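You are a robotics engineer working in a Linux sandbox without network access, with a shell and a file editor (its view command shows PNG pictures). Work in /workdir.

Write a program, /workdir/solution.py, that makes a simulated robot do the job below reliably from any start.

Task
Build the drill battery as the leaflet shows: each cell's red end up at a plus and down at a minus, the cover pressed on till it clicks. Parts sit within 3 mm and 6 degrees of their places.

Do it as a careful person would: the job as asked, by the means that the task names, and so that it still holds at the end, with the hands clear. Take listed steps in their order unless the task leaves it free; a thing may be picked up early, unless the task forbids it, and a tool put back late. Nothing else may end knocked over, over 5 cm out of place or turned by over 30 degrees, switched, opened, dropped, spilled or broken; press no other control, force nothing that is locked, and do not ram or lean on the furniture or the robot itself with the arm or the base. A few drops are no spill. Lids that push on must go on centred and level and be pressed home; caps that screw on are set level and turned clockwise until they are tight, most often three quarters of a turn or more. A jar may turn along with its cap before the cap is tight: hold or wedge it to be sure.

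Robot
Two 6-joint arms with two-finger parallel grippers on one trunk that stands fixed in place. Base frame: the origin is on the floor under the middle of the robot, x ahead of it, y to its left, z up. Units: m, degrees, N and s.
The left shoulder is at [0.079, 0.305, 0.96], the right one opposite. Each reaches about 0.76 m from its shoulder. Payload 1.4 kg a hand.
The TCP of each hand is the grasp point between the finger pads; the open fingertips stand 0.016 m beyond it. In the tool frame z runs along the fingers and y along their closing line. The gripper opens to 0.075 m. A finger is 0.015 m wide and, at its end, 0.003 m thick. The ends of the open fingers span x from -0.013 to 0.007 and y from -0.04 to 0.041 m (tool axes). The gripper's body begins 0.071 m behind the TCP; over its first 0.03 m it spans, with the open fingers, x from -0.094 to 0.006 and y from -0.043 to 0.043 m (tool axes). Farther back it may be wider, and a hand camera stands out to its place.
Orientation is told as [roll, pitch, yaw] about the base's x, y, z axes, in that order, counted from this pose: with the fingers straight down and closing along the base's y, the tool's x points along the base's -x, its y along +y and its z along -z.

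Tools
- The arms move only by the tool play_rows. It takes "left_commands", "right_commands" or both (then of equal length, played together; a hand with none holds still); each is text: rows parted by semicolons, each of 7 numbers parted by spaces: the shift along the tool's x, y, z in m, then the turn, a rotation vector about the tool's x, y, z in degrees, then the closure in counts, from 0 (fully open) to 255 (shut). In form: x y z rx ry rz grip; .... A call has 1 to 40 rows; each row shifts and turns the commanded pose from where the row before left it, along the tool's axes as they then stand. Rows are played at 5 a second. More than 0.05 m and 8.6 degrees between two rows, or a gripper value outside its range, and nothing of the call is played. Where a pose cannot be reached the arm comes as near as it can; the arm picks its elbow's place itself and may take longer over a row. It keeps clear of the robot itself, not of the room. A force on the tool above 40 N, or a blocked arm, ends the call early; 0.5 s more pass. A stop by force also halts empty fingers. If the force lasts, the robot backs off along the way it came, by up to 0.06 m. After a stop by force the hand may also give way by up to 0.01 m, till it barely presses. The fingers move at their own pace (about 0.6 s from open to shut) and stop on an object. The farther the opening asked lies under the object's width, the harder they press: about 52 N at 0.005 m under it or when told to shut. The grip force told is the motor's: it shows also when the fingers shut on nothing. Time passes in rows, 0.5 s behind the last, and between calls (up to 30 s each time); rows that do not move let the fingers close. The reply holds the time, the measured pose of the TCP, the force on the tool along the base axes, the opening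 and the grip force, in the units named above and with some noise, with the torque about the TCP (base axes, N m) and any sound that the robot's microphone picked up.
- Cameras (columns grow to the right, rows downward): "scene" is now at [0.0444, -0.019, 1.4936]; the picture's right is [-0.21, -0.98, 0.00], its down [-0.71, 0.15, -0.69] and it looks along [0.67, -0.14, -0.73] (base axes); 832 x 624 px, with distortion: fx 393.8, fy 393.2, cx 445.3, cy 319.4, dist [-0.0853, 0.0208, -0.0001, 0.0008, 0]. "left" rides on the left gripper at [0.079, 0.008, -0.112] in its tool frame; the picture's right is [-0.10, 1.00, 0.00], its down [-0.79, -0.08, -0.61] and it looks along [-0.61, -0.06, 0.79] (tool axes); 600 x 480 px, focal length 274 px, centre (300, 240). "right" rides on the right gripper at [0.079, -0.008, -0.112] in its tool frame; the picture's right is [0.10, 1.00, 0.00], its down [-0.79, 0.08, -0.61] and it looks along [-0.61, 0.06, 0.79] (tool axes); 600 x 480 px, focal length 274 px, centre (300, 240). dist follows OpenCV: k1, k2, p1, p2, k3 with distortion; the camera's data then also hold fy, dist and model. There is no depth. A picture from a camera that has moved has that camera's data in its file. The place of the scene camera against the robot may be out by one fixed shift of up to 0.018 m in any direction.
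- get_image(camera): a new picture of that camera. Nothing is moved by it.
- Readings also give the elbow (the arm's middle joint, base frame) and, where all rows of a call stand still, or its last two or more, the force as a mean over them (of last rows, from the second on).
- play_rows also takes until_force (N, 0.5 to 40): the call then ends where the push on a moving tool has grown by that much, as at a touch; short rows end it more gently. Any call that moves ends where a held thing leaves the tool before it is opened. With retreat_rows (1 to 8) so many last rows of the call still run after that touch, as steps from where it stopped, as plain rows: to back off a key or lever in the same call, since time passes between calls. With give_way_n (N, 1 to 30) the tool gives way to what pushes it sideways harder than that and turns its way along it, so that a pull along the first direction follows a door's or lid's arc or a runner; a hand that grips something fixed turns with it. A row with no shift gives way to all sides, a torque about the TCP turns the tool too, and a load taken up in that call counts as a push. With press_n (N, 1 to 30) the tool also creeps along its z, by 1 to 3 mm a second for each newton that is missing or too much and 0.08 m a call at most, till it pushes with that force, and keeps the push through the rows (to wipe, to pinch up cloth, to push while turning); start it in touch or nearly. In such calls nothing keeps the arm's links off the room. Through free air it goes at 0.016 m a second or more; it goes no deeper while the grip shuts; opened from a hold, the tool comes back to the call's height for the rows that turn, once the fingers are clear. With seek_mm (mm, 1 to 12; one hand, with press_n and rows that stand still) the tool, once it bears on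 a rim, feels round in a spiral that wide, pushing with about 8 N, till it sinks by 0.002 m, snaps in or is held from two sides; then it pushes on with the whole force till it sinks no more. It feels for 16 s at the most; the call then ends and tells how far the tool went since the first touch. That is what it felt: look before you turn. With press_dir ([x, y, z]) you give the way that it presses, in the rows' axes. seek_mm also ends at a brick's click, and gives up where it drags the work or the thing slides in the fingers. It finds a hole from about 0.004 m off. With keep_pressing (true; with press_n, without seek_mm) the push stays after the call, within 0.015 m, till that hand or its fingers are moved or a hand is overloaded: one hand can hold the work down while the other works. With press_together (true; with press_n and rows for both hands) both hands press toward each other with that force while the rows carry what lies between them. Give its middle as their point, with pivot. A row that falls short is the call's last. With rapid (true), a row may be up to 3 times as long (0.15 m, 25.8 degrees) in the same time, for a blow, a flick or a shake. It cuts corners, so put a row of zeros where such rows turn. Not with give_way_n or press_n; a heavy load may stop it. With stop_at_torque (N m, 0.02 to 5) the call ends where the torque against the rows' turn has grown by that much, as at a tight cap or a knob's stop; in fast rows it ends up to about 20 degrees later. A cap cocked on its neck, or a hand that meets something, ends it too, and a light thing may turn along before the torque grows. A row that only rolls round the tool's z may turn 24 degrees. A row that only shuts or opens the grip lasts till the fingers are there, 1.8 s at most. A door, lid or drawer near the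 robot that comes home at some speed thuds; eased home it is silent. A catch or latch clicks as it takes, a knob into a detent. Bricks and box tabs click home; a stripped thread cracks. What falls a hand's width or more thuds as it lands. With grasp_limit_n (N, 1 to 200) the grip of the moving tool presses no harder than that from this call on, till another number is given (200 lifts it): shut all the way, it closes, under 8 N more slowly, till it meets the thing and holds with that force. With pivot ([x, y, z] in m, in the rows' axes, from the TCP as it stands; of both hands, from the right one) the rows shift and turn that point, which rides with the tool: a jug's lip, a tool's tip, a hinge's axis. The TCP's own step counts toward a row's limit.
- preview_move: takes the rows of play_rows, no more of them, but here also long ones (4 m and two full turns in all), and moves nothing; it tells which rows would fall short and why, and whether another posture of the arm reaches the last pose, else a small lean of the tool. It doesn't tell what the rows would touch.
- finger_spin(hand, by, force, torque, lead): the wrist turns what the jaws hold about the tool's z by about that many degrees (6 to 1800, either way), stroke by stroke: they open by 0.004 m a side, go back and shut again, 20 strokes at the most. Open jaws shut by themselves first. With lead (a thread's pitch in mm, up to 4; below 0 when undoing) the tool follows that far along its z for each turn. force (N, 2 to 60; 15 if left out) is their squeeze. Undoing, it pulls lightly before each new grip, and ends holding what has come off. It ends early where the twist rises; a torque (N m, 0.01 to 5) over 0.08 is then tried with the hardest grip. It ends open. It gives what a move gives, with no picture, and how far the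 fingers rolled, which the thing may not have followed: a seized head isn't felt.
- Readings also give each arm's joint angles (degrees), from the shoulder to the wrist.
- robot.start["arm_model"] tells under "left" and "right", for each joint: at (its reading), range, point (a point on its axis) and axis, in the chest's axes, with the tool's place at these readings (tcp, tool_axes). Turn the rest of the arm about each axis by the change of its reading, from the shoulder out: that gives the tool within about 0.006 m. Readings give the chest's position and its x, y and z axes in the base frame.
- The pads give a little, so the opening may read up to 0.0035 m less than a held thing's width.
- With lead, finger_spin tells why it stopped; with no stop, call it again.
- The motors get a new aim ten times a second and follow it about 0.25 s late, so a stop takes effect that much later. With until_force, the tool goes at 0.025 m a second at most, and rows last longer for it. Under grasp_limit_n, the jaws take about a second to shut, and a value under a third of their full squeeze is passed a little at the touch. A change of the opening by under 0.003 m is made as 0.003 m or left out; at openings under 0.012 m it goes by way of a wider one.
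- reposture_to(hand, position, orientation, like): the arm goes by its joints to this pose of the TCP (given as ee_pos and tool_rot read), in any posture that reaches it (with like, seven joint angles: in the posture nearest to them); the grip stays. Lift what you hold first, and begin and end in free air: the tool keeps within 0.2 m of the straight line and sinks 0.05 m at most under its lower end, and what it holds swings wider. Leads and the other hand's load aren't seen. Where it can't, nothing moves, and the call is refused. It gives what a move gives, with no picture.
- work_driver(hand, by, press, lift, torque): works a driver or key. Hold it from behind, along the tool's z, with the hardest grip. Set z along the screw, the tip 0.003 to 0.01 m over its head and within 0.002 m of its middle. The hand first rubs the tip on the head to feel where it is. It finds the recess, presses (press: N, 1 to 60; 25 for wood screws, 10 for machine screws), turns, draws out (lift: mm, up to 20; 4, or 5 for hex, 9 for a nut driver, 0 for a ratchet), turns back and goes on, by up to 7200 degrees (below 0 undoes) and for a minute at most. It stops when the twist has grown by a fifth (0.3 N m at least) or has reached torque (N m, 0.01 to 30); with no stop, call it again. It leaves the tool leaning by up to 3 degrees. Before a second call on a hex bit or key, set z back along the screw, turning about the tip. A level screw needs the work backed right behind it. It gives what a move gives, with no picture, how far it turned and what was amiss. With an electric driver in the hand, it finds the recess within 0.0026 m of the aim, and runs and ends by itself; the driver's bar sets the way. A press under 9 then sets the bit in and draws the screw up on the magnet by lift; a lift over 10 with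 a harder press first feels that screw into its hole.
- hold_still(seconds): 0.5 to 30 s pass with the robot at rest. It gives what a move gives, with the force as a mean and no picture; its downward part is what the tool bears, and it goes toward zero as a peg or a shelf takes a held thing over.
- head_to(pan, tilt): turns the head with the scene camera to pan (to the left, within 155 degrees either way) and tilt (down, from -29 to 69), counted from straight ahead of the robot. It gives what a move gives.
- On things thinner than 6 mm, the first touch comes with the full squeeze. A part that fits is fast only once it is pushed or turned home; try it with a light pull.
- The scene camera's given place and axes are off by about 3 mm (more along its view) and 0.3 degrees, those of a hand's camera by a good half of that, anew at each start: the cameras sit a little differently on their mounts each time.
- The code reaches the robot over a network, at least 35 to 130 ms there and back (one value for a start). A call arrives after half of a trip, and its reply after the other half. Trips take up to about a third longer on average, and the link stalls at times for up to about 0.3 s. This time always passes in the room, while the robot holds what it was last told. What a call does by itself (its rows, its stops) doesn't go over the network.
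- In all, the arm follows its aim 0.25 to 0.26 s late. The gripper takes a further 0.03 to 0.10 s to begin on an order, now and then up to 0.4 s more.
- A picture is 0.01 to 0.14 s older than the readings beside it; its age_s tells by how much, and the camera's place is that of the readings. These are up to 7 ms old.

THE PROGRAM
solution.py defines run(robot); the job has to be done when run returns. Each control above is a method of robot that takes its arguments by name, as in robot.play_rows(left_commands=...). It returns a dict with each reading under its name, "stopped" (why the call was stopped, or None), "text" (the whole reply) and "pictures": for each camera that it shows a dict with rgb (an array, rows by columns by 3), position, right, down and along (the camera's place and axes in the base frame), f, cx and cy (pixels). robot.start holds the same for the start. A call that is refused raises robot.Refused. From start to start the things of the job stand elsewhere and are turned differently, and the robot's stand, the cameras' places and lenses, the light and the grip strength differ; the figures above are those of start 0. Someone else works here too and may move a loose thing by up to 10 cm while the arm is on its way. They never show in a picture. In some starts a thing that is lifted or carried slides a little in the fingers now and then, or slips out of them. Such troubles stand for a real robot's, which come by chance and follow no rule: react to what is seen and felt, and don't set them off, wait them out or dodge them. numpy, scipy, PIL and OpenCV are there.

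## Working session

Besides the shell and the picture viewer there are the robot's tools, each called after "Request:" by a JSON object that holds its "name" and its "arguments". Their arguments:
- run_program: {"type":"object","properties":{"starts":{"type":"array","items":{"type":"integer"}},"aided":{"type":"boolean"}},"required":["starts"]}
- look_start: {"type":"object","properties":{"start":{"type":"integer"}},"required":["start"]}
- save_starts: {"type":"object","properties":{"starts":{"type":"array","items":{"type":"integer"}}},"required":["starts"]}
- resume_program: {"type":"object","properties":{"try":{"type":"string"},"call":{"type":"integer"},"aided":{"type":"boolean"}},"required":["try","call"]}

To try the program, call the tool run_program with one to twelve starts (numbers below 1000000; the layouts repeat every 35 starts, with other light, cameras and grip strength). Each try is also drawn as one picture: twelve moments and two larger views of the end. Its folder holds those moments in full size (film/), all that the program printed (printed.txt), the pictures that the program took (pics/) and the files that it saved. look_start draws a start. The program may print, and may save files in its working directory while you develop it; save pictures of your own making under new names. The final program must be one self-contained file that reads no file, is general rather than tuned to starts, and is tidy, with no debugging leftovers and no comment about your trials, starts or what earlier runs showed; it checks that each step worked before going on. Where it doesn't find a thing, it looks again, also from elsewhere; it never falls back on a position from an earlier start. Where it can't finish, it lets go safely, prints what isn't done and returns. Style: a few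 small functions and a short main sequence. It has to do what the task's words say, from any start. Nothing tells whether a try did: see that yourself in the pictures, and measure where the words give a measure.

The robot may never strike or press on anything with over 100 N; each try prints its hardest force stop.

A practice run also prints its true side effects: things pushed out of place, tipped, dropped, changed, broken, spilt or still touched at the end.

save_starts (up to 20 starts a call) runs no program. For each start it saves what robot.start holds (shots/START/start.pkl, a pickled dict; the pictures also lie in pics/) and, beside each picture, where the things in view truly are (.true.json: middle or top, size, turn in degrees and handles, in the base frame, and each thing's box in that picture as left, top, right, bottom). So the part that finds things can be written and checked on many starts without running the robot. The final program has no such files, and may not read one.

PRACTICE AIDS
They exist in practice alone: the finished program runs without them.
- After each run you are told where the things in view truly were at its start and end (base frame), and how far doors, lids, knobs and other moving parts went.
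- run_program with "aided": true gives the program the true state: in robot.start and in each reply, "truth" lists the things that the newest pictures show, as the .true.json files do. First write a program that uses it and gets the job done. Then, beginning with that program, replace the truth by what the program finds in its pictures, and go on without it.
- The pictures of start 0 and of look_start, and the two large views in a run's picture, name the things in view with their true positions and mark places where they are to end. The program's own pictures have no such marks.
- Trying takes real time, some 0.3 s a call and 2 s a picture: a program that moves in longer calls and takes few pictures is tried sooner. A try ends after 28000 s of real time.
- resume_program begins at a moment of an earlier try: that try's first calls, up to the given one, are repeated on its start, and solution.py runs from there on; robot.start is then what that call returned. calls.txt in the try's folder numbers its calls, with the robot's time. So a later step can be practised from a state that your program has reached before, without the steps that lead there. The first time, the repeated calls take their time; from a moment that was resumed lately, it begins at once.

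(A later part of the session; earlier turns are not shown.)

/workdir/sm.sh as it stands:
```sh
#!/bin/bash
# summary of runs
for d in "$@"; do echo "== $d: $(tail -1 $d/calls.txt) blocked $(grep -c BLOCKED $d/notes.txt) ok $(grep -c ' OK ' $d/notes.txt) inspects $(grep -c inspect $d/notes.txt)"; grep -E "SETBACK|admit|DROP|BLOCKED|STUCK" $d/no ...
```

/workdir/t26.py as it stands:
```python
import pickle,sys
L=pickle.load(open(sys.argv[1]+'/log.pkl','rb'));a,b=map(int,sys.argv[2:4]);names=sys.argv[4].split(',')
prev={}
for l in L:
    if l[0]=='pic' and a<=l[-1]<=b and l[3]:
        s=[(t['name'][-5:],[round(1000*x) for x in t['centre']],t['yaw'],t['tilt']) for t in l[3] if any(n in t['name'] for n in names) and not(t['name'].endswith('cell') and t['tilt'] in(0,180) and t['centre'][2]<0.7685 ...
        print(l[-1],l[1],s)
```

```bash
cd /workdir; N=30 ./sm.sh runs/023_*
```

```text
== runs/023_start1: 571 1408.8 s get_image blocked 1 ok 21 inspects 14
[67 145] DROP cell with its red end up 1 8 21 [ 493.3 -188.4  832.5   -0.6    0.7   30.3] 0.0
[67 145] SETBACK the right arm dropped it
[181 349] DROP cell with its red end up 2 2 4 [463.6 -53.1 796.8   0.3  -1.1  -1. ] 0.0
[181 349] SETBACK the right arm dropped it
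[195 411] admit cell with its red end up [472.9 131.5 788.9  89.1 156.4   0. ] 0.005626940345845956
[195 411] admit cell with its red end up [437.2 -43.4 793.1 178.2 -25.4  -0. ] 0.004149727468349147
[197 423] admit cell with its red end up [467.2 192.1 792.2  89.7 156.    0. ] 0.012799429299133072
[217 466] edge 0.043 BLOCKED [ 7.5 -9.4 42.3 -2.2 -2.4  0. ] [1.2, -1.8, 4.6]
[218 485] felt STUCK [ 15.3 -19.4  25.4  -5.   -6.9   0.4]
[218 485] SETBACK the cell with its red end up does not go in
[238 557] admit cell with its red end up [ 470.1  129.7  794.1  149.4 -100.3   -0. ] 0.010684474615509247
[238 557] admit cell with its red end up [560.   45.5 745.5   0.    0.   -0. ] 0.0036725234346192278
[238 557] admit cell with its red end up [461.2 -64.  769.9 -52.6  10.3  -5.8] 0.02952786937379454
[256 630] SETBACK the cell with its red end up cannot be fetched
[273 668] SETBACK the case is not where it was
[293 740] admit cell with its red end up [560.6  49.  745.7   0.    0.   -0. ] 0.0041087866761875605
[293 740] admit cell with its red end up [461.6 -64.4 769.  -52.6  10.2  -5.9] 0.029591088902252878
[313 812] DROP cell with its red end up 1 7 19 [521.3 -60.9 795.  -28.9  -6.8 -44. ] 0.0
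[313 812] SETBACK the left arm dropped it
[453 1039] DROP link board 1 8 30 [428.3 195.5 827.3   0.5   0.5  69.2] 0.0
[453 1039] SETBACK the left arm dropped it
[494 1123] DROP cover 2 2 7 [472.1  -3.7 849.7   0.2  -0.1  74. ] 0.0
[494 1123] SETBACK the right arm dropped it
[502 1154] SETBACK the cover is not where it was
[510 1184] SETBACK the cover is not where it was
[518 1213] SETBACK the cover is not where it was
[526 1246] SETBACK the cover is not where it was
[534 1281] SETBACK the cover is not where it was
[542 1312] SETBACK the cover is not where it was
[550 1339] SETBACK the cover is not where it was
Stopped because the cover is not where it was. Still to be fitted: {'cover': 1}.
== runs/023_start11: 392 667.1 s play_rows blocked 0 ok 24 inspects 12
[245 400] DROP cell with its red end down 1 6 15 [529.4  56.6 813.9  -0.3   0.5 -15.2] 0.0
[245 400] SETBACK the left arm dropped it
[312 519] DROP link board 0 3 7 [427.7 219.1 789.6  -0.4   0.6 -95.4] 0.0
[312 519] SETBACK the left arm dropped it
== runs/023_start13: 497 936.9 s play_rows blocked 0 ok 24 inspects 13
[27 73] DROP case 1 6 30 [ 479.7   80.7  798.4  -10.9    7.3 -136.3] 0.0
[27 73] SETBACK the left arm dropped it
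[134 256] DROP cell with its red end up 1 9 20 [517.3 249.9 820.5  -0.2  -0.2   2.1] 0.0
[134 256] SETBACK the left arm dropped it
[150 289] DROP cell with its red end up 1 6 15 [570.1 177.5 805.6   0.2   1.7  -1.1] 0.0
[150 289] SETBACK the left arm dropped it
[166 323] DROP cell with its red end up 1 8 10 [518.2  77.7 818.2   0.   -0.3  13.6] 0.0
[166 323] SETBACK the right arm dropped it
[180 379] admit cell with its red end up [518.8  63.9 774.9 -68.4  -5.1  -0.5] 0.028914461178232154
[450 847] DROP cover 0 2 6 [368.1 -61.  789.9  -0.9   0.2  76.5] 0.0
[450 847] SETBACK the left arm dropped it
== runs/023_start18: 618 1637.3 s play_rows blocked 9 ok 13 inspects 9
[42 113] SETBACK the left arm stopped in row 8 (left hand): the held thing left the tool; the commanded pose is now the measured one
[101 218] DROP cell with its red end down 0 4 6 [ 417.  -255.2  805.7   -0.1    0.3   -0.3] 0.0
[101 218] SETBACK the right arm dropped it
[119 257] DROP cell with its red end down 2 2 4 [361.5  36.1 796.3  -1.5  -1.1 105.1] 0.0
[119 257] SETBACK the right arm dropped it
[142 331] SETBACK the fingers missed the cell with its red end up
[156 384] admit cell with its red end up [ 388.2   33.4  798.7   65.3 -103.7  -35. ] 0.021681263035302007
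[172 472] SETBACK the cell with its red end up cannot be fetched
[186 530] admit cell with its red end up [ 368.1  113.4  801.1 -119.4   98.7   19.7] 0.022570193059056692
[186 530] admit cell with its red end up [366.6  11.2 746.6   0.    0.    0. ] 0.0002800156254413251
[261 665] DROP cell with its red end up 0 3 6 [493.6 168.4 800.8  -0.2  -0.5  -0.3] 0.0
[261 665] SETBACK the left arm dropped it
[276 698] SETBACK the left arm stopped in row 9 (left hand): the held thing left the tool; the commanded pose is now the measured one
[387 912] edge 0.043 BLOCKED [ 4.9 12.  42.3  2.3 -1.1  5. ] [0.1, -0.3, 5.8]
[388 931] felt STUCK [ 9.1 20.6 25.2  5.2 -2.5  5.1]
[388 931] SETBACK the cell with its red end up does not go in
[426 1003] SETBACK the cell with its red end up cannot be lined up
[455 1076] edge 0.043 BLOCKED [-0.2 13.5 43.2  3.2 -0.  -0.1] [-0.1, 0.8, 8.1]
[456 1093] felt STUCK [ 2.2 14.9 42.7  5.1 -1.1 -0.3]
[456 1093] SETBACK the cell with its red end up does not go in
[468 1130] edge 0.043 BLOCKED [13.7 -4.1 42.8 -0.8 -3.1  0.3] [-0.5, 0.5, 7.4]
[469 1147] felt STUCK [ 17.5  -6.2  41.9  -2.2 -10.1   1.6]
[469 1147] SETBACK the cell with its red end up does not go in
[498 1220] edge 0.043 BLOCKED [12.6 -2.8 42.5 -0.8 -3.1  0.2] [0.9, 1.1, 5.0]
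[499 1239] felt STUCK [ 27.3  -2.8  24.6  -1.9 -15.9   1.7]
[499 1239] SETBACK the cell with its red end up does not go in
[511 1278] edge 0.043 BLOCKED [12.3 -2.  42.5 -1.  -3.1  0. ] [1.7, 2.1, 5.5]
[512 1297] felt STUCK [ 26.6  -4.4  22.8  -2.5 -16.7   1.7]
[512 1297] SETBACK the cell with its red end up does not go in
[544 1371] edge 0.043 BLOCKED [12.3 -2.9 43.5 -0.9 -2.4 -3.4] [0.3, 0.4, 8.3]
Stopped because the cell with its red end up does not go in. Still to be fitted: {'cell with its red end up': 2, 'cell with its red end down': 1, 'link board': 1, 'cover': 1}.
== runs/023_start19: 763 1638.0 s play_rows blocked 3 ok 24 inspects 17
[46 102] DROP cell with its red end down 2 1 4 [ 438.9 -154.9  794.2   -0.    -1.    58.8] 0.0
[46 102] SETBACK the right arm dropped it
[138 240] DROP cell with its red end up 1 9 17 [ 546.1 -171.9  868.     0.1   -2.1   20.6] 0.0
[138 240] SETBACK the right arm dropped it
[184 317] DROP cell with its red end down 1 8 10 [ 523.  -106.6  815.4   -0.1   -0.    -0.3] 0.0
[184 317] SETBACK the right arm dropped it
[198 372] admit cell with its red end down [ 526.2 -102.6  791.9  129.2  -22.1   46.1] 0.03507085606828469
[214 433] SETBACK the cell with its red end down cannot be fetched
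[228 491] admit cell with its red end down [ 523.6 -102.6  794.3  -74.5  137.8  -84.4] 0.03390283102958365
[244 536] SETBACK the cell with its red end down cannot be fetched
[258 592] admit cell with its red end down [363.9 -97.3 748.7  62.  -75.5 -68.1] 0.019617674510548466
[258 592] admit cell with its red end down [ 526.3 -100.1  789.1  -77.3  137.4  -82.6] 0.03420089066282696
[274 629] edge 0.043 BLOCKED [ 8.4  6.5 46.5  1.2 -2.5 -0.1] [0.0, 0.6, 5.8]
[300 660] SETBACK the cell with its red end down cannot be lined up
[321 729] admit cell with its red end down [364.  -96.8 748.   66.2 -73.5 -72.2] 0.019896675515624025
[321 729] admit cell with its red end down [518.  -99.6 773.4  57.3  19.8  -7.4] 0.026180067235185137
[321 729] admit cell with its red end down [454.4 -59.6 746.4   0.    0.    0. ] 0.006250038545973069
[337 773] edge 0.043 BLOCKED [ 9.6 -0.1 46.8  0.7 -2.6 -0.3] [3.5, 2.3, 8.5]
[363 806] SETBACK the cell with its red end down cannot be lined up
[385 874] edge 0.043 BLOCKED [ 3.9 -7.  46.8 -2.2  0.  -2.2] [3.5, 2.0, 9.0]
[411 908] SETBACK the cell with its red end down cannot be lined up
[431 973] admit cell with its red end down [364.9 -96.8 756.  -58.9 -73.4  53.1] 0.015446894560439014
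[431 973] admit cell with its red end down [449.9 -83.7 738.7   0.    0.    0. ] 0.003940732311787544
[431 973] admit cell with its red end down [ 506.4 -112.8  772.3   57.2   13.3   -0.3] 0.026648965678748384
[576 1263] SETBACK the cell with its red end down is not seen in the hand
[581 1274] SETBACK the cell with its red end down cannot be brought to its place in this grip
[666 1460] DROP link board 1 5 11 [ 469.4 -138.   829.3    0.4    0.2   35.6] 0.0
[666 1460] SETBACK the right arm dropped it
[703 1535] DROP cover 1 9 29 [ 409.3 -277.5  841.5   -1.2    0.1  -47.8] 0.0
[703 1535] SETBACK the right arm dropped it
== runs/023_start6: 538 1081.5 s play_rows blocked 0 ok 24 inspects 13
[115 205] DROP cell with its red end up 0 4 6 [615.  348.3 797.   -0.2   0.    0.1] 0.0
[115 205] SETBACK the left arm dropped it
[164 297] DROP cell with its red end down 2 2 4 [494.8 -52.9 793.6   0.5   0.1  91.4] 0.0
[164 297] SETBACK the right arm dropped it
[247 462] DROP cell with its red end down 2 2 4 [451.8  12.5 796.5  -0.2  -1.   46.4] 0.0
[247 462] SETBACK the right arm dropped it
[261 530] admit cell with its red end down [442.7  17.2 771.2  -6.4  25.7   1. ] 0.03122983524800591
[261 530] admit cell with its red end down [555.2 -71.7 753.8 -88.9   3.4   7.1] 0.014159008342023272
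[470 952] DROP link board 0 2 7 [373.4 215.3 782.6   0.3   1.1 -78.5] 0.0
[470 952] SETBACK the left arm dropped it
```

```bash
cd /workdir && awk -F'[][ ]' '($2>=112 && $2<=200)' runs/023_start18/notes.txt | grep -v -E "rough|chart|travel|wide" | cut -c1-170; python t26.py runs/023_start18 118 200 cell | cut -c1-200
```

```text
[112 245] reach [ 1.   1.2  1.1 -0.3  0.1 -0.1]
[112 245] grasp [ 1.   1.2  1.1 -0.3  0.1 -0.1]
[113 246] width 0.0211
[115 248] held d down 0.50 [-1.5  1.   0.8 -0.   0.1 -0. ]
[117 252] held d down 0.40 [ 0.2 -0.1 -0.  -0.1 -0.3  0. ]
[117 252] sight case 0.61 [ 1.5 -1.8  1.3 -0.8  0.8  0.5]
[119 257] DROP cell with its red end down 2 2 4 [361.5  36.1 796.3  -1.5  -1.1 105.1] 0.0
[119 257] SETBACK the right arm dropped it
[124 267] survey 3 [(' board', [261.0, 265.0]), ('cover', [278.0, -100.0]), ('eaflet', [539.0, -42.0]), ('mat', [414.0, -27.0]), (' block', [448.0, -308.0]), (' block', [
[126 276] survey 3 [(' board', [261.0, 264.0]), ('cover', [277.0, -101.0]), ('eaflet', [534.0, -39.0]), ('mat', [413.0, -25.0]), (' block', [449.0, -309.0]), (' block', [
[128 285] survey 3 [(' board', [260.0, 265.0]), ('cover', [278.0, -100.0]), ('eaflet', [536.0, -44.0]), ('mat', [413.0, -25.0]), (' block', [446.0, -309.0]), (' block', [
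[130 294] survey 3 [(' board', [260.0, 264.0]), ('cover', [277.0, -100.0]), ('eaflet', [537.0, -46.0]), ('mat', [412.0, -25.0]), (' block', [449.0, -310.0]), (' block', [
[133 309] sight case 0.40 [ 0.4 -0.8 -1.3  0.  -0.5 -0. ]
[133 309] sight case 0.39 [-0.  0.  0. -0.  0. -0.]
[133 309] inspect d down [0.14 0.09 0.01 0.1 ]
[133 309] == take cell with its red end up left cost 0.6 0.022 tilt 5 [375.2 352.6 742.    0.    0.   45. ] [355.3  59.9 762.4   0.4  -0.7 -75.2]
[137 323] sight end up 0.77 [ 4.2  0.5 -4.4 -0.   0.   0. ]
[139 324] free 0.00 against 0.00, lean 137
[139 324] sight end up 0.00 [-0.   0.1 -0.  -0.  -0.  -0. ]
[140 328] reach [-0.2  0.7  0.3 -0.  -0.1  0. ]
[140 328] grasp [-0.2  0.7  0.3 -0.  -0.1  0. ]
[141 330] width 0.0
[142 331] SETBACK the fingers missed the cell with its red end up
[147 339] survey 3 [(' board', [261.0, 264.0]), ('cover', [278.0, -102.0]), ('eaflet', [537.0, -39.0]), ('mat', [412.0, -24.0]), (' block', [448.0, -309.0]), (' block', [
[149 348] survey 3 [(' board', [261.0, 264.0]), ('cover', [277.0, -100.0]), ('eaflet', [534.0, -39.0]), ('mat', [412.0, -27.0]), (' block', [449.0, -309.0]), (' block', [
[151 359] survey 3 [(' board', [261.0, 266.0]), ('cover', [277.0, -100.0]), ('eaflet', [532.0, -40.0]), ('mat', [412.0, -25.0]), (' block', [447.0, -308.0]), (' block', [
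[153 368] survey 3 [(' board', [261.0, 265.0]), ('cover', [277.0, -100.0]), ('eaflet', [536.0, -39.0]), ('mat', [413.0, -25.0]), (' block', [447.0, -309.0]), (' block', [
[156 384] sight case 0.40 [ 0.2  0.2 -0.1  0.6 -0.3  0.2]
[156 384] sight case 0.37 [-0. -0.  0. -0.  0. -0.]
[156 384] inspect end up [0.08 0.06 0.1  0.54]
[156 384] free 0.51 against 0.02, lean 119
[156 384] sight end up 0.51 [  -0.2   -7.4   40.2   65.3 -103.7  -35. ]
[156 384] admit cell with its red end up [ 388.2   33.4  798.7   65.3 -103.7  -35. ] 0.021681263035302007
[156 384] free 0.43 against 0.19, lean 170
[156 384] sight end up 0.19 [ 0.9  4.   3.5 -0.   0.   0. ]
[156 384] free 0.43 against 0.08, lean 170
[156 384] sight end up 0.08 [2.  0.2 0.4 0.  0.  0. ]
[158 402] free 0.53 against 0.53, lean 118
[158 402] sight end up 0.53 [-2.5 -2.5  0.6 -0.6  0.2  0. ]
[160 413] free 0.47 against 0.45, lean 118
[160 413] sight end up 0.45 [-4.5 -3.2  1.7 -0.5  0.6 -0. ]
[162 423] free 0.52 against 0.47, lean 118
[162 423] sight end up 0.47 [ 5.7  3.3 -2.3 -0.4 -0.7  0. ]
[164 433] free 0.53 against 0.52, lean 117
[164 433] sight end up 0.52 [ 1.5  0.8 -0.7 -0.   0.1  0. ]
[166 443] sight end up 0.56 [-0.6  1.4  0.5 -0.2  2.1  0. ]
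[168 451] free 0.54 against 0.52, lean 119
[168 451] sight end up 0.52 [-0.  -0.8 -0.1  0.9 -1.7  0. ]
[170 462] free 0.46 against 0.46, lean 114
[170 462] sight end up 0.46 [-4.  -3.4  1.3 -0.5 -0.2 -0. ]
[172 472] free 0.55 against 0.47, lean 113
[172 472] sight end up 0.47 [-3.9 -1.1  2.1  0.1  0.8 -0. ]
[172 472] SETBACK the cell with its red end up cannot be fetched
[177 484] survey 3 [(' board', [261.0, 263.0]), ('cover', [278.0, -102.0]), ('eaflet', [539.0, -41.0]), ('mat', [412.0, -27.0]), (' block', [448.0, -309.0]), (' block', [
[179 494] survey 3 [(' board', [261.0, 264.0]), ('cover', [277.0, -101.0]), ('eaflet', [534.0, -40.0]), ('mat', [412.0, -26.0]), (' block', [449.0, -309.0]), (' block', [
[181 505] survey 3 [(' board', [260.0, 264.0]), ('cover', [277.0, -100.0]), ('eaflet', [537.0, -40.0]), ('mat', [413.0, -25.0]), (' block', [448.0, -308.0]), (' block', [
[183 514] survey 3 [(' board', [262.0, 263.0]), ('cover', [277.0, -100.0]), ('eaflet', [535.0, -39.0]), ('mat', [412.0, -27.0]), (' block', [446.0, -309.0]), (' block', [
[186 530] sight case 0.53 [ 0.   1.6 -0.7  0.5  0.2 -0.4]
[186 530] sight case 0.49 [ 0. -0.  0. -0. -0.  0.]
[186 530] inspect end up [-0.03 -0.13 -0.15  0.55]
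[186 530] free 0.42 against 0.17, lean 179
[186 530] sight end up 0.17 [  4.9   8.1 -10.4   0.    0.    0. ]
[186 530] free 0.64 against 0.06, lean 152
[186 530] sight end up 0.64 [   3.3  -13.3   42.6 -119.4   98.7   19.7]
[186 530] admit cell with its red end up [ 368.1  113.4  801.1 -119.4   98.7   19.7] 0.022570193059056692
[186 530] sight end up 0.79 [-21.4 -24.2 -11.9   0.    0.   -0. ]
[186 530] admit cell with its red end up [366.6  11.2 746.6   0.    0.    0. ] 0.0002800156254413251
[186 530] == take cell with its red end up left cost 4.7 0.022 tilt 140 [368.1 113.4 801.1 -91.7 128.9  28.2] [441.7 -57.3 754.2  66.7  70.9 -66.7]
[188 550] free 0.52 against 0.53, lean 155
[188 550] sight end up 0.53 [-2.1  0.6  0.6  1.1  3.   0. ]
[190 553] free 0.51 against 0.51, lean 160
[190 553] sight end up 0.51 [ 0.4 -1.1 10.  -1.6 -2.  -0. ]
[191 557] reach [ 0.5  1.1  0.9 -0.3 -0.1  0.2]
[191 557] grasp [ 0.5  1.1  0.9 -0.3 -0.1  0.2]
[192 558] width 0.0211
[194 560] held end up 0.45 [ 0.5  0.8 -3.2  0.1 -0.  -0. ]
[196 570] swung 0.38 against 0.29
[196 570] held end up 0.38 [ 0.3 -0.4  1.8 -0.   6.2  0. ]
[199 575] set down [ 1.6  0.6  1.4  0.1 -0.3  0.1]
124 scene [(' cell', [365, 133, 776], 69.0, 152), (' cell', [362, 41, 783], 128.0, 114)]
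126 scene [(' cell', [365, 133, 776], 69.0, 152), (' cell', [362, 41, 783], 128.0, 114)]
128 scene [(' cell', [365, 133, 776], 69.0, 152), (' cell', [362, 41, 783], 128.0, 114)]
130 scene [(' cell', [365, 133, 776], 69.0, 152), (' cell', [362, 41, 783], 128.0, 114)]
133 right [(' cell', [365, 133, 776], 69.0, 152), (' cell', [362, 41, 783], 128.0, 114), ('block', [371, 221, 748], -98.0, 0)]
137 left [(' cell', [365, 133, 776], 69.0, 152), (' cell', [362, 41, 783], 128.0, 114), ('block', [371, 221, 748], -98.0, 0)]
139 left [(' cell', [365, 133, 776], 69.0, 152), (' cell', [362, 41, 783], 128.0, 114), ('block', [371, 221, 748], -98.0, 0)]
147 scene [(' cell', [365, 133, 776], 69.0, 152), (' cell', [362, 41, 783], 128.0, 114)]
149 scene [(' cell', [365, 133, 776], 69.0, 152), (' cell', [362, 41, 783], 128.0, 114)]
151 scene [(' cell', [365, 133, 776], 69.0, 152), (' cell', [362, 41, 783], 128.0, 114)]
153 scene [(' cell', [365, 133, 776], 69.0, 152), (' cell', [362, 41, 783], 128.0, 114)]
156 right [(' cell', [365, 133, 776], 69.0, 152), (' cell', [362, 41, 783], 128.0, 114), ('block', [371, 221, 748], -98.0, 0)]
158 right [(' cell', [365, 133, 776], 69.0, 152), (' cell', [362, 41, 783], 128.0, 114), ('block', [371, 221, 748], -98.0, 0)]
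160 right [(' cell', [365, 133, 776], 69.0, 152), (' cell', [362, 41, 783], 128.0, 114), ('block', [371, 221, 748], -98.0, 0)]
162 right [(' cell', [365, 133, 776], 69.0, 152), (' cell', [362, 41, 783], 128.0, 114), ('block', [371, 221, 748], -98.0, 0)]
164 right [(' cell', [365, 133, 776], 69.0, 152), (' cell', [362, 41, 783], 128.0, 114), ('block', [371, 221, 748], -98.0, 0)]
166 right [(' cell', [365, 133, 776], 69.0, 152), (' cell', [362, 41, 783], 128.0, 114), ('block', [371, 221, 748], -98.0, 0)]
168 right [(' cell', [365, 133, 776], 69.0, 152), (' cell', [362, 41, 783], 128.0, 114), ('block', [371, 221, 748], -98.0, 0)]
170 right [(' cell', [365, 133, 776], 69.0, 152), (' cell', [362, 41, 783], 128.0, 114), ('block', [371, 221, 748], -98.0, 0)]
172 right [(' cell', [365, 133, 776], 69.0, 152), (' cell', [362, 41, 783], 128.0, 114), ('block', [371, 221, 748], -98.0, 0)]
177 scene [(' cell', [365, 133, 776], 69.0, 152), (' cell', [362, 41, 783], 128.0, 114)]
179 scene [(' cell', [365, 133, 776], 69.0, 152), (' cell', [362, 41, 783], 128.0, 114)]
181 scene [(' cell', [365, 133, 776], 69.0, 152), (' cell', [362, 41, 783], 128.0, 114)]
183 scene [(' cell', [365, 133, 776], 69.0, 152), (' cell', [362, 41, 783], 128.0, 114)]
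186 left [(' cell', [365, 133, 776], 69.0, 152), (' cell', [362, 41, 783], 128.0, 114), ('block', [371, 221, 748], -98.0, 0)]
188 left [(' cell', [365, 133, 776], 69.0, 152), (' cell', [362, 41, 783], 128.0, 114), ('block', [371, 221, 748], -98.0, 0)]
190 left [(' cell', [365, 133, 776], 69.0, 152), (' cell', [362, 41, 783], 128.0, 114), ('block', [371, 221, 748], -98.0, 0)]
194 left [(' cell', [367, 132, 837], 69.0, 153), (' cell', [362, 41, 783], 128.0, 114), ('block', [371, 221, 748], -98.0, 0)]
196 left [(' cell', [436, -72, 814], -164.0, 90), (' cell', [362, 41, 783], 128.0, 114), ('block', [442, -299, 748], -90.0, 0)]
```

```bash
cd /workdir && awk -F'[][ ]' '($2>=362 && $2<=458)' runs/023_start18/notes.txt | grep -v -E "rough|chart|travel|wide" | cut -c1-170; python t26.py runs/023_start18 370 470 cell | cut -c1-200
```

```text
[363 867] == take cell with its red end up right cost 1.5 0.022 tilt 15 [ 365.5 -114.1  743.5   -1.    -0.2   63.7] [385.8  40.6 763.6  -0.   -0.6 -14.8]
[367 882] sight end up 0.76 [ 1.3 -3.9 -1.1  0.   0.   0. ]
[369 884] sight end up 0.77 [-0.6  0.  -0.1 -0.   0.1  0. ]
[370 886] reach [-0.4 -0.3 -0.9  0.2 -0.1  0.1]
[370 886] grasp [-0.4 -0.3 -0.9  0.2 -0.1  0.1]
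[371 887] width 0.0211
[373 889] held end up 0.62 [-0.9  0.1  0.1  0.4  0.4 -0. ]
[375 895] held end up 0.52 [-0.1  0.  -0.1  0.   0.2  0. ]
[375 895] sight case 0.40 [ 0.9  0.8 -0.2 -0.  -0.1  0. ]
[377 899] held end up 0.51 [-0.1 -0.1 -0.1 -0.   0.2 -0. ]
[377 899] sight case 0.42 [ 0.5  0.9  0.5  0.  -0.   0.1]
[377 899] aim [ 6.6  3.9 -1.8  0.6 -1.1 -0.6]
[385 908] held end up 0.50 [-0.1  0.   0.  -0.   0.1  0. ]
[385 908] sight case 0.43 [-0.4 -1.8 -0.1 -0.  -0.1 -0.3]
[385 908] aim [ 0.8 -1.   0.2 -0.4  0.5  4.9]
[387 912] edge 0.043 BLOCKED [ 4.9 12.  42.3  2.3 -1.1  5. ] [0.1, -0.3, 5.8]
[388 931] TEXT None ['the right tool went since the first touch: [0.0002, -0.0006, -0.0002]']
[388 931] felt STUCK [ 9.1 20.6 25.2  5.2 -2.5  5.1]
[388 931] SETBACK the cell with its red end up does not go in
[393 942] survey 0 [('case', [372.0, 40.0]), (' board', [260.0, 264.0]), ('cover', [277.0, -100.0]), ('eaflet', [537.0, -40.0]), ('mat', [412.0, -23.0]), (' block', [446.
[397 963] swung 0.66 against 0.56
[397 963] held end up 0.66 [ 2.9 -0.2 -0.2 -0.4 -4.4 -0. ]
[397 963] sight case 0.44 [-1.4 -0.8  0.1  0.2 -0.5  0.9]
[399 968] held end up 0.62 [-0.1  0.1  0.1  0.  -0.  -0. ]
[399 968] sight case 0.43 [0.3 0.2 0.4 0.  0.  0.1]
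[399 968] aim [-0.3 -1.8  0.4 -0.4 -0.   0.2]
[401 972] edge 0.043 OK [ -2.1 -17.1  37.9  -4.   -0.1   0.1] [1.5, 3.0, 3.8]
[403 974] held end up 0.61 [-0.1 -0.1 -0.  -0.1  0.1  0. ]
[403 974] sight case 0.43 [-0.9  2.1 -0.   0.1 -0.   0. ]
[403 974] aim [ -0.1 -15.9   6.7  -3.1   0.2   0.2]
[411 984] held end up 0.61 [-0.  -0.1 -0.2 -0.1  0.2 -0. ]
[411 984] sight case 0.44 [-1.7 -0.1  0.1  0.1 -0.   0. ]
[411 984] aim [  0.8 -16.6   5.   -2.3   0.3   0.2]
[419 993] held end up 0.62 [-0.1 -0.  -0.  -0.1  0.2 -0. ]
[419 993] sight case 0.43 [-1.1  0.3  0.3  0.1 -0.  -0.2]
[419 993] aim [  1.1 -16.4   4.4  -1.3   0.5  -2. ]
[426 1003] SETBACK the cell with its red end up cannot be lined up
[432 1016] survey 0 [('case', [370.0, 38.0]), (' board', [261.0, 264.0]), ('cover', [277.0, -100.0]), ('eaflet', [538.0, -46.0]), ('mat', [413.0, -23.0]), (' block', [447
[435 1033] held end up 0.65 [-0.1 -0.  -0.1 -0.1  0.2  0. ]
[437 1038] set down [-0.9  1.2 -1.3 -0.1  0.1 -0. ]
[439 1040] == take cell with its red end up left cost 1.5 0.022 tilt 20 [ 356.4 -104.8  741.7   -0.1   -0.1  -74.3] [ 382.1   41.4  762.8   -0.    -0.  -120.3]
[443 1055] sight end up 0.82 [ 2.3 -1.7  3.2  0.   0.   0. ]
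[445 1057] sight end up 0.79 [-0.1 -0.5  0.1  0.   0.  -0. ]
[446 1059] reach [-0.4  0.2 -1.  -0.  -0.3  0. ]
[446 1059] grasp [-0.4  0.2 -1.  -0.  -0.3  0. ]
[447 1060] width 0.0207
[449 1062] held end up 0.68 [-1.2  0.3  0.6  0.1  0.4 -0. ]
[451 1067] held end up 0.73 [ 0.  -0.1  0.  -0.2 -0.   0. ]
[451 1067] sight case 0.60 [-3.5  1.6  0.1  0.3  0.4 -0.8]
[453 1072] held end up 0.68 [-0.   0.1 -0.   0.1  0.  -0. ]
[453 1072] sight case 0.60 [ 0.3  0.  -0.2  0.   0.  -0.1]
[453 1072] aim [-0.1  1.4  0.6  0.3  0.2 -0.1]
[455 1076] edge 0.043 BLOCKED [-0.2 13.5 43.2  3.2 -0.  -0.1] [-0.1, 0.8, 8.1]
[456 1093] TEXT None ['the left tool went since the first touch: [-0.0004, -0.0008, -0.0003]']
[456 1093] felt STUCK [ 2.2 14.9 42.7  5.1 -1.1 -0.3]
[456 1093] SETBACK the cell with its red end up does not go in
373 right [(' cell', [436, -75, 754], -176.0, 90), (' cell', [359, -108, 823], -179.0, 1), (' cell', [503, 148, 751], -135.0, 90), (' cell', [361, 43, 783], 136.0, 114), ('block', [441, -299, 748], -9
375 right [(' cell', [436, -75, 754], -176.0, 90), (' cell', [380, 50, 837], 103.0, 1), (' cell', [503, 148, 751], -135.0, 90), (' cell', [361, 43, 783], 136.0, 114), ('block', [371, 221, 748], -98.0,
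377 right [(' cell', [436, -75, 754], -176.0, 90), (' cell', [384, 52, 814], 102.0, 3), (' cell', [503, 148, 751], -135.0, 90), (' cell', [368, 47, 784], 79.0, 62), ('block', [371, 221, 748], -98.0, 0
385 right [(' cell', [436, -75, 754], -176.0, 90), (' cell', [378, 49, 816], 108.0, 1), (' cell', [503, 148, 751], -135.0, 90), (' cell', [365, 45, 784], 94.0, 82), ('block', [371, 221, 748], -98.0, 0
393 scene [(' cell', [436, -75, 754], -176.0, 90), (' cell', [218, -479, 975], 69.0, 7), (' cell', [503, 148, 751], -135.0, 90), (' cell', [370, 46, 783], 82.0, 50)]
397 right [(' cell', [436, -75, 754], -176.0, 90), (' cell', [375, 53, 838], -103.0, 4), (' cell', [503, 148, 751], -135.0, 90), (' cell', [370, 46, 783], 82.0, 50), ('block', [371, 221, 748], -98.0, 
399 right [(' cell', [436, -75, 754], -176.0, 90), (' cell', [380, 50, 816], -102.0, 1), (' cell', [503, 148, 751], -135.0, 90), (' cell', [371, 46, 783], 88.0, 63), ('block', [371, 221, 748], -98.0, 
403 right [(' cell', [436, -75, 754], -176.0, 90), (' cell', [390, 59, 806], -102.0, 4), (' cell', [503, 148, 751], -135.0, 90), (' cell', [370, 46, 783], 82.0, 49), ('block', [371, 221, 748], -98.0, 
411 right [(' cell', [436, -75, 754], -176.0, 90), (' cell', [390, 61, 805], -102.0, 3), (' cell', [503, 148, 751], -135.0, 90), (' cell', [370, 46, 783], 81.0, 47), ('block', [371, 221, 748], -98.0, 
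419 right [(' cell', [436, -75, 754], -176.0, 90), (' cell', [389, 60, 805], -104.0, 2), (' cell', [503, 148, 751], -135.0, 90), (' cell', [369, 45, 784], 80.0, 45), ('block', [371, 221, 748], -98.0, 
432 scene [(' cell', [436, -75, 754], -176.0, 90), (' cell', [217, -479, 976], 72.0, 5), (' cell', [503, 148, 751], -135.0, 90), (' cell', [369, 45, 783], 82.0, 50)]
435 right [(' cell', [436, -75, 754], -176.0, 90), (' cell', [350, -96, 824], -176.0, 1), (' cell', [503, 148, 751], -135.0, 90), (' cell', [369, 45, 783], 82.0, 50), ('block', [441, -299, 748], -90.0
443 left [(' cell', [436, -75, 754], -176.0, 90), (' cell', [503, 148, 751], -135.0, 90), (' cell', [369, 45, 783], 82.0, 50), ('block', [441, -299, 748], -90.0, 0)]
445 left [(' cell', [436, -75, 754], -176.0, 90), (' cell', [503, 148, 751], -135.0, 90), (' cell', [369, 45, 783], 82.0, 50), ('block', [441, -299, 748], -90.0, 0)]
449 left [(' cell', [436, -75, 754], -176.0, 90), (' cell', [350, -97, 821], -177.0, 1), (' cell', [503, 148, 751], -135.0, 90), (' cell', [369, 45, 783], 82.0, 50), ('block', [441, -299, 748], -90.0,
451 left [(' cell', [436, -75, 754], -176.0, 90), (' cell', [373, 49, 836], 137.0, 1), (' cell', [503, 148, 751], -135.0, 90), (' cell', [369, 45, 783], 82.0, 50), ('block', [371, 221, 748], -98.0, 0)
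453 left [(' cell', [436, -75, 754], -176.0, 90), (' cell', [379, 47, 816], 137.0, 1), (' cell', [503, 148, 751], -135.0, 90), (' cell', [369, 45, 783], 90.0, 68), ('block', [371, 221, 748], -98.0, 0)
461 scene [(' cell', [436, -75, 754], -176.0, 90), (' cell', [216, 500, 976], -51.0, 7), (' cell', [503, 148, 751], -135.0, 90), (' cell', [369, 46, 783], 86.0, 60)]
464 left [(' cell', [436, -75, 754], -176.0, 90), (' cell', [379, 48, 838], -117.0, 1), (' cell', [503, 148, 751], -135.0, 90), (' cell', [369, 46, 783], 86.0, 60), ('block', [371, 221, 748], -98.0, 0
466 left [(' cell', [436, -75, 754], -176.0, 90), (' cell', [378, 46, 817], -118.0, 2), (' cell', [503, 148, 751], -135.0, 90), (' cell', [369, 45, 783], 89.0, 67), ('block', [371, 221, 748], -98.0, 0
```

```bash
cd /workdir && wc -l parts/*.py && cat parts/a_geometry.py parts/b_shapes.py
```

```text
  116 parts/a_geometry.py
  126 parts/b_shapes.py
  207 parts/c_vision.py
  180 parts/d_arm.py
  190 parts/e_survey.py
  138 parts/f_plan.py
  482 parts/g_job.py
   41 parts/z_debug.py
 1480 total
"""Builds the drill battery: two rows of cells, the link board, then the cover.

Poses are 4 x 4 matrices in metres; angles are in degrees; the parts' sizes are in millimetres.
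"""
from collections import Counter, namedtuple
from contextlib import suppress
from copy import copy
from itertools import cycle, islice, product

import cv2
import numpy as np
from numpy.linalg import inv, norm
from scipy.optimize import least_squares
from scipy.spatial.transform import Rotation


class Setback(Exception):
    """A step did not work out."""


# ---------------------------------------------------------------- geometry

def shift(x=0.0, y=0.0, z=0.0):
    T = np.tile(np.eye(4), np.broadcast(x, y, z).shape + (1, 1))
    T[..., 0, 3], T[..., 1, 3], T[..., 2, 3] = x, y, z
    return T


def turn(axis, degrees):
    i, j = {"x": (1, 2), "y": (2, 0), "z": (0, 1)}[axis]
    angle = np.radians(degrees)
    T = np.tile(np.eye(4), np.shape(angle) + (1, 1))
    T[..., i, i] = T[..., j, j] = np.cos(angle)
    T[..., j, i], T[..., i, j] = np.sin(angle), -np.sin(angle)
    return T


def poses_at(xs, ys, yaws):
    x, y, yaw = np.array(list(product(xs, ys, yaws))).T
    return shift(x, y) @ turn("z", yaw)


def pose(position, rotation):
    T = shift(*position)
    T[:3, :3] = rotation.as_matrix()
    return T


def twist(T):
    """A pose as six numbers: shift, then rotation vector in radians."""
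    return np.concatenate([T[..., :3, 3], Rotation.from_matrix(T[..., :3, :3]).as_rotvec()], -1)


def untwist(six):
    return pose(six[:3], Rotation.from_rotvec(six[3:]))


def carry(T, points):
    return np.asarray(points) @ np.swapaxes(T[..., :3, :3], -1, -2) + T[..., None, :3, 3]


def unit(v):
    return v / (norm(v, axis=-1, keepdims=True) + 1e-12)


def yaw_of(T):
    return np.degrees(np.arctan2(T[1, 0], T[0, 0]))


def lean_of(T):
    return np.degrees(np.arccos(np.clip(T[2, 2], -1, 1)))


def upright(T):
    return lean_of(T) < 8


def level(T, z):
    return shift(T[0, 3], T[1, 3], z) @ turn("z", yaw_of(T))


def apart(A, B):
    return norm(A[:2, 3] - B[:2, 3])


# ---------------------------------------------------------------- kinematics

DOWN = turn("y", 180)
WRIST_TO_TCP = shift(0.044, 0, 0.1663)
LOWEST = np.array([-140, -80, 27, -84, 8, -113.0])
HIGHEST = np.array([100, 112, 168, 84, 172, 113.0])


def forward(sign, q):
    """The tool's pose for joint angles q of the left (sign 1) or right (sign -1) arm."""
    q = np.moveaxis(q, -1, 0)
    return (shift(0.06, 0.3 * sign, 0.96) @ turn("z", -sign * q[0]) @ shift(0.02) @ turn("y", q[1])
            @ shift(z=0.264) @ turn("y", q[2] - 90) @ shift(0.245, 0, 0.06) @ turn("y", q[3] - 90)
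            @ shift(z=-0.074) @ turn("x", sign * (q[4] - 90)) @ turn("z", sign * q[5]) @ DOWN @ WRIST_TO_TCP)


def inverse(sign, T):
    """Joint angles for tool poses; a pose beyond reach gets a stretched elbow."""
    x, y, z = np.moveaxis((T @ inv(WRIST_TO_TCP))[..., :3, 3] - [0.06, 0.3 * sign, 0.96], -1, 0)
    swing = np.degrees(np.arctan2(y, x))
    M = turn("z", -swing) @ T @ DOWN
    pitch = np.arctan2(M[..., 0, 2], M[..., 2, 2])
    out, up = np.hypot(x, y) - 0.02 + 0.074 * np.sin(pitch), z + 0.074 * np.cos(pitch)
    upper, fore = 0.264, np.hypot(0.245, 0.06)
    bend = np.arccos(np.clip((out ** 2 + up ** 2 - upper ** 2 - fore ** 2) / (2 * upper * fore), -1, 1))
    shoulder = np.arctan2(out, up) - np.arctan2(fore * np.sin(bend), upper + fore * np.cos(bend))
    elbow = bend + np.arctan2(0.06, 0.245)
    side = np.pi / 2 - sign * np.arcsin(np.clip(M[..., 1, 2], -1, 1))
    roll = sign * np.arctan2(M[..., 1, 0], M[..., 1, 1])
    angles = [np.radians(-sign * swing), shoulder, elbow, pitch + np.pi - shoulder - elbow, side, roll]
    return np.degrees(np.stack(angles, -1))
# ---------------------------------------------------------------- shapes

Solid = namedtuple("Solid", "round frame half colour")

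BLACK, PIT, GREY, SILVER = (36, 36, 40), (12, 12, 14), (65, 66, 70), (150, 150, 158)
WHITE, RED, GREEN, ORANGE = (190, 190, 195), (165, 35, 30), (22, 90, 38), (180, 80, 35)
BEIGE, SLATE, WOOD, UNKNOWN = (200, 198, 180), (85, 88, 110), (102, 85, 70), (0, 0, 0)


def box(x, y, z, colour=UNKNOWN):
    low, high = np.array([x, y, z]).T / 1000
    return Solid(False, shift(*(low + high) / 2), np.abs(high - low) / 2, colour)


def rod(x, y, z, width, colour=UNKNOWN, lying=0):
    frame = shift(*np.array([x, y, np.mean(z)]) / 1000) @ turn("x", lying)
    return Solid(True, frame, np.array([width, width, z[1] - z[0]]) / 2000, colour)


def placed(shape, T):
    return [solid._replace(frame=T @ solid.frame) for solid in shape]


def corners(shape):
    signs = np.array(list(product((1, -1), repeat=3)))
    return np.vstack([carry(solid.frame, signs * solid.half) for solid in shape])


def lattice(solid):
    """Points all over a solid's box, 25 mm apart at most."""
    return carry(solid.frame, list(product(*[np.linspace(-h, h, int(h / 0.0125) + 2) for h in solid.half])))


def distance(points, solid):
    """How far each point lies outside the solid."""
    local = np.abs((points - solid.frame[:3, 3]) @ solid.frame[:3, :3])
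    if solid.round:
        local[..., 0], local[..., 1] = np.hypot(local[..., 0], local[..., 1]), -1
    over = local - solid.half
    return norm(over.clip(0), axis=-1) + over.max(-1).clip(None, 0)


BENCH, BLOCK_HEIGHT = 0.74, 0.016
CELL_LENGTH, FLOOR, MOUTH, POST_TOP, LEDGE = 0.043, 0.004, 0.0298, 0.056, 0.0226
CENTRE = shift(z=CELL_LENGTH / 2)
FLIP = CENTRE @ turn("x", 180) @ inv(CENTRE)
LYING = shift(z=0.0112) @ turn("y", 90) @ inv(CENTRE)

Pocket = namedtuple("Pocket", "x y plus")
ROWS = [[Pocket(25 * k, 12.4 * side, (k % 2 == 0) == (side < 0)) for k in range(-2, 3)] for side in (1, -1)]


def case_shape():
    """The red post stands at -x, the white one at +x."""
    shape = [box((-61.9, 61.9), (-24.7, 24.7), (0, 3.7), PIT), box((-61.9, 61.9), (-0.6, 0.6), (0, 28.8), PIT),
             rod(-68, 0, (29.8, 54.5), 8, RED), rod(68, 0, (29.8, 54.5), 5, (250, 250, 250))]
    shape += [box((x - 0.6, x + 0.6), (-24.7, 24.7), (0, 28.8), PIT) for x in (-37.5, -12.5, 12.5, 37.5)]
    for s in (1, -1):
        shape += [box((-77, 77), (s * 24.7, s * 30), (0, 22.6), BLACK),
                  box((s * 61.9, s * 77), (-30, 30), (0, 22.6), BLACK),
                  box((-74.2, 74.2), (s * 24.7, s * 27), (22.6, 29.8), BLACK),
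                  box((s * 61.9, s * 74.2), (-27, 27), (22.6, 29.8), BLACK),
                  box((-61.9, 61.9), (s * 24.69, s * 24.7), (0, 29.79), PIT),
                  box((s * 61.89, s * 61.9), (-24.7, 24.7), (0, 29.79), PIT)]
    for x, y, plus in ROWS[0] + ROWS[1]:
        shape += [rod(x, 30.4 * np.sign(y), (13.4, 13.5), 14, RED if plus else WHITE, lying=90),
                  rod(x, y, (3.75, 3.85), 18, (110, 20, 20) if plus else GREY)]
    return shape


def cell_shape():
    return [rod(0, 0, (0, 0.1), 19.6, SILVER), rod(0, 0, (1.4, 34.8), 22.4, GREEN), rod(0, 0, (34.8, 41.4), 22.7, RED),
            rod(0, 0, (41.4, 41.5), 22.4, GREEN), rod(0, 0, (42.8, 42.9), 19.7, RED), rod(0, 0, (42.9, 43), 8, SILVER)]


def board_shape():
    shape = [box((-73.5, 73.5), (-24.8, 24.8), (0, 2), ORANGE), box((-35.6, -14.4), (-7.6, 7.6), (2, 48.7), BLACK),
             rod(-68, 0, (2, 2.1), 9.2, (70, 58, 45)), rod(68, 0, (2, 2.1), 6.2, (70, 58, 45))]
    shape += [box((x - 4, x + 4), (-17, 17), (2, 2.1), WHITE) for x in (-50, 0, 25, 50)]
    return shape + [box((-31, -19), (s * 7.6, s * 8.1), (32.6, 46.6), (200, 130, 30)) for s in (1, -1)]


def cover_shape():
    return [box((-77, 77), (-30, 30), (0, 37), BEIGE), box((-41, -9), (-13, 13), (37, 59.8), BEIGE),
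            box((-37.2, -12.8), (-9.1, 9.1), (59.8, 59.9), (70, 68, 55)), box((4, 64), (-17, 17), (37, 37.1), SLATE)]


def block_shape():
    holes = [(-27, -55), (-27, 0), (-27, 55), (27, 0), (27, 55)]
    return [box((-55, 55), (-80, 80), (0, 16), (100, 76, 58))] + [rod(x, y, (16, 16.1), 25, (50, 38, 30)) for x, y in holes]


def leaflet_shape():
    """The leaning sheet with its drawings; the origin lies in the middle of its front foot."""
    drawings = [(170, 217, 106, 195), (162, 227, 6, 96), (167, 223, -93, -4), (157, 230, -192, -104),
                (22, 97, 105, 195), (27, 120, -45, 93), (41, 97, -195, -57)]
    sheet = [box((0, 302), (-210, 210), (-2, 0), (170, 160, 150))]
    return placed(sheet + [box(d[:2], d[2:], (0, 1), GREY) for d in drawings], turn("y", -60))


Kind = namedtuple("Kind", "name shape hull")
PLUS_CELL = Kind("cell with its red end up", cell_shape(), [rod(0, 0, (0, 43), 22)])
MINUS_CELL = Kind("cell with its red end down", placed(cell_shape(), FLIP), PLUS_CELL.hull)
CASE = Kind("case", case_shape(),
            [box((-77, 77), (-30, 30), (0, 30)), rod(-68, 0, (0, 56), 8), rod(68, 0, (0, 56), 5)])
BOARD = Kind("link board", board_shape(),
             [box((-73.5, 73.5), (-25, 25), (0, 2)), box((-35.6, -14.4), (-7.7, 7.7), (2, 50))])
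COVER = Kind("cover", cover_shape(),
             [box((-77, 77), (-30, 30), (0, 37)), box((-41, -9), (-13, 13), (37, 60))])
MAT = Kind("mat", [box((-75, 75), (-130, 130), (0, 3), (70, 95, 120)), box((-100, 100), (-150, 150), (-1, 0), WOOD)], [])
BLOCK = Kind("cell block", block_shape(), [box((-55, 55), (-80, 80), (0, 14))])
LEAFLET = Kind("leaflet", leaflet_shape(), placed([box((0, 305), (-215, 215), (-90, 5))], turn("y", -60)))
CELLS = (PLUS_CELL, MINUS_CELL)
SOCKET = rod(0, 0, (0, 13), 23.5)
PLATFORM = box((-300, 155), (-450, 450), (700, 900))

FINGER = np.array([(7, 0, 16), (7, 3, 16), (-8, 0, 16), (-8, 3, 16), (8, 0, -60), (8, 22, -52), (4, 26, -70),
                   (-68, 0, -70), (-68, 8, -70), (-68, 0, -36), (-68, 8, -36)]) / 1000


def fingers(width):
    """The corners of both fingers in the tool's frame."""
    return [(FINGER + [0, width / 2, 0]) * [1, side, 1] for side in (1, -1)]


PALM = np.array(list(product((-0.094, 0.012), (-0.055, 0.055), (-0.062, -0.1))))
```

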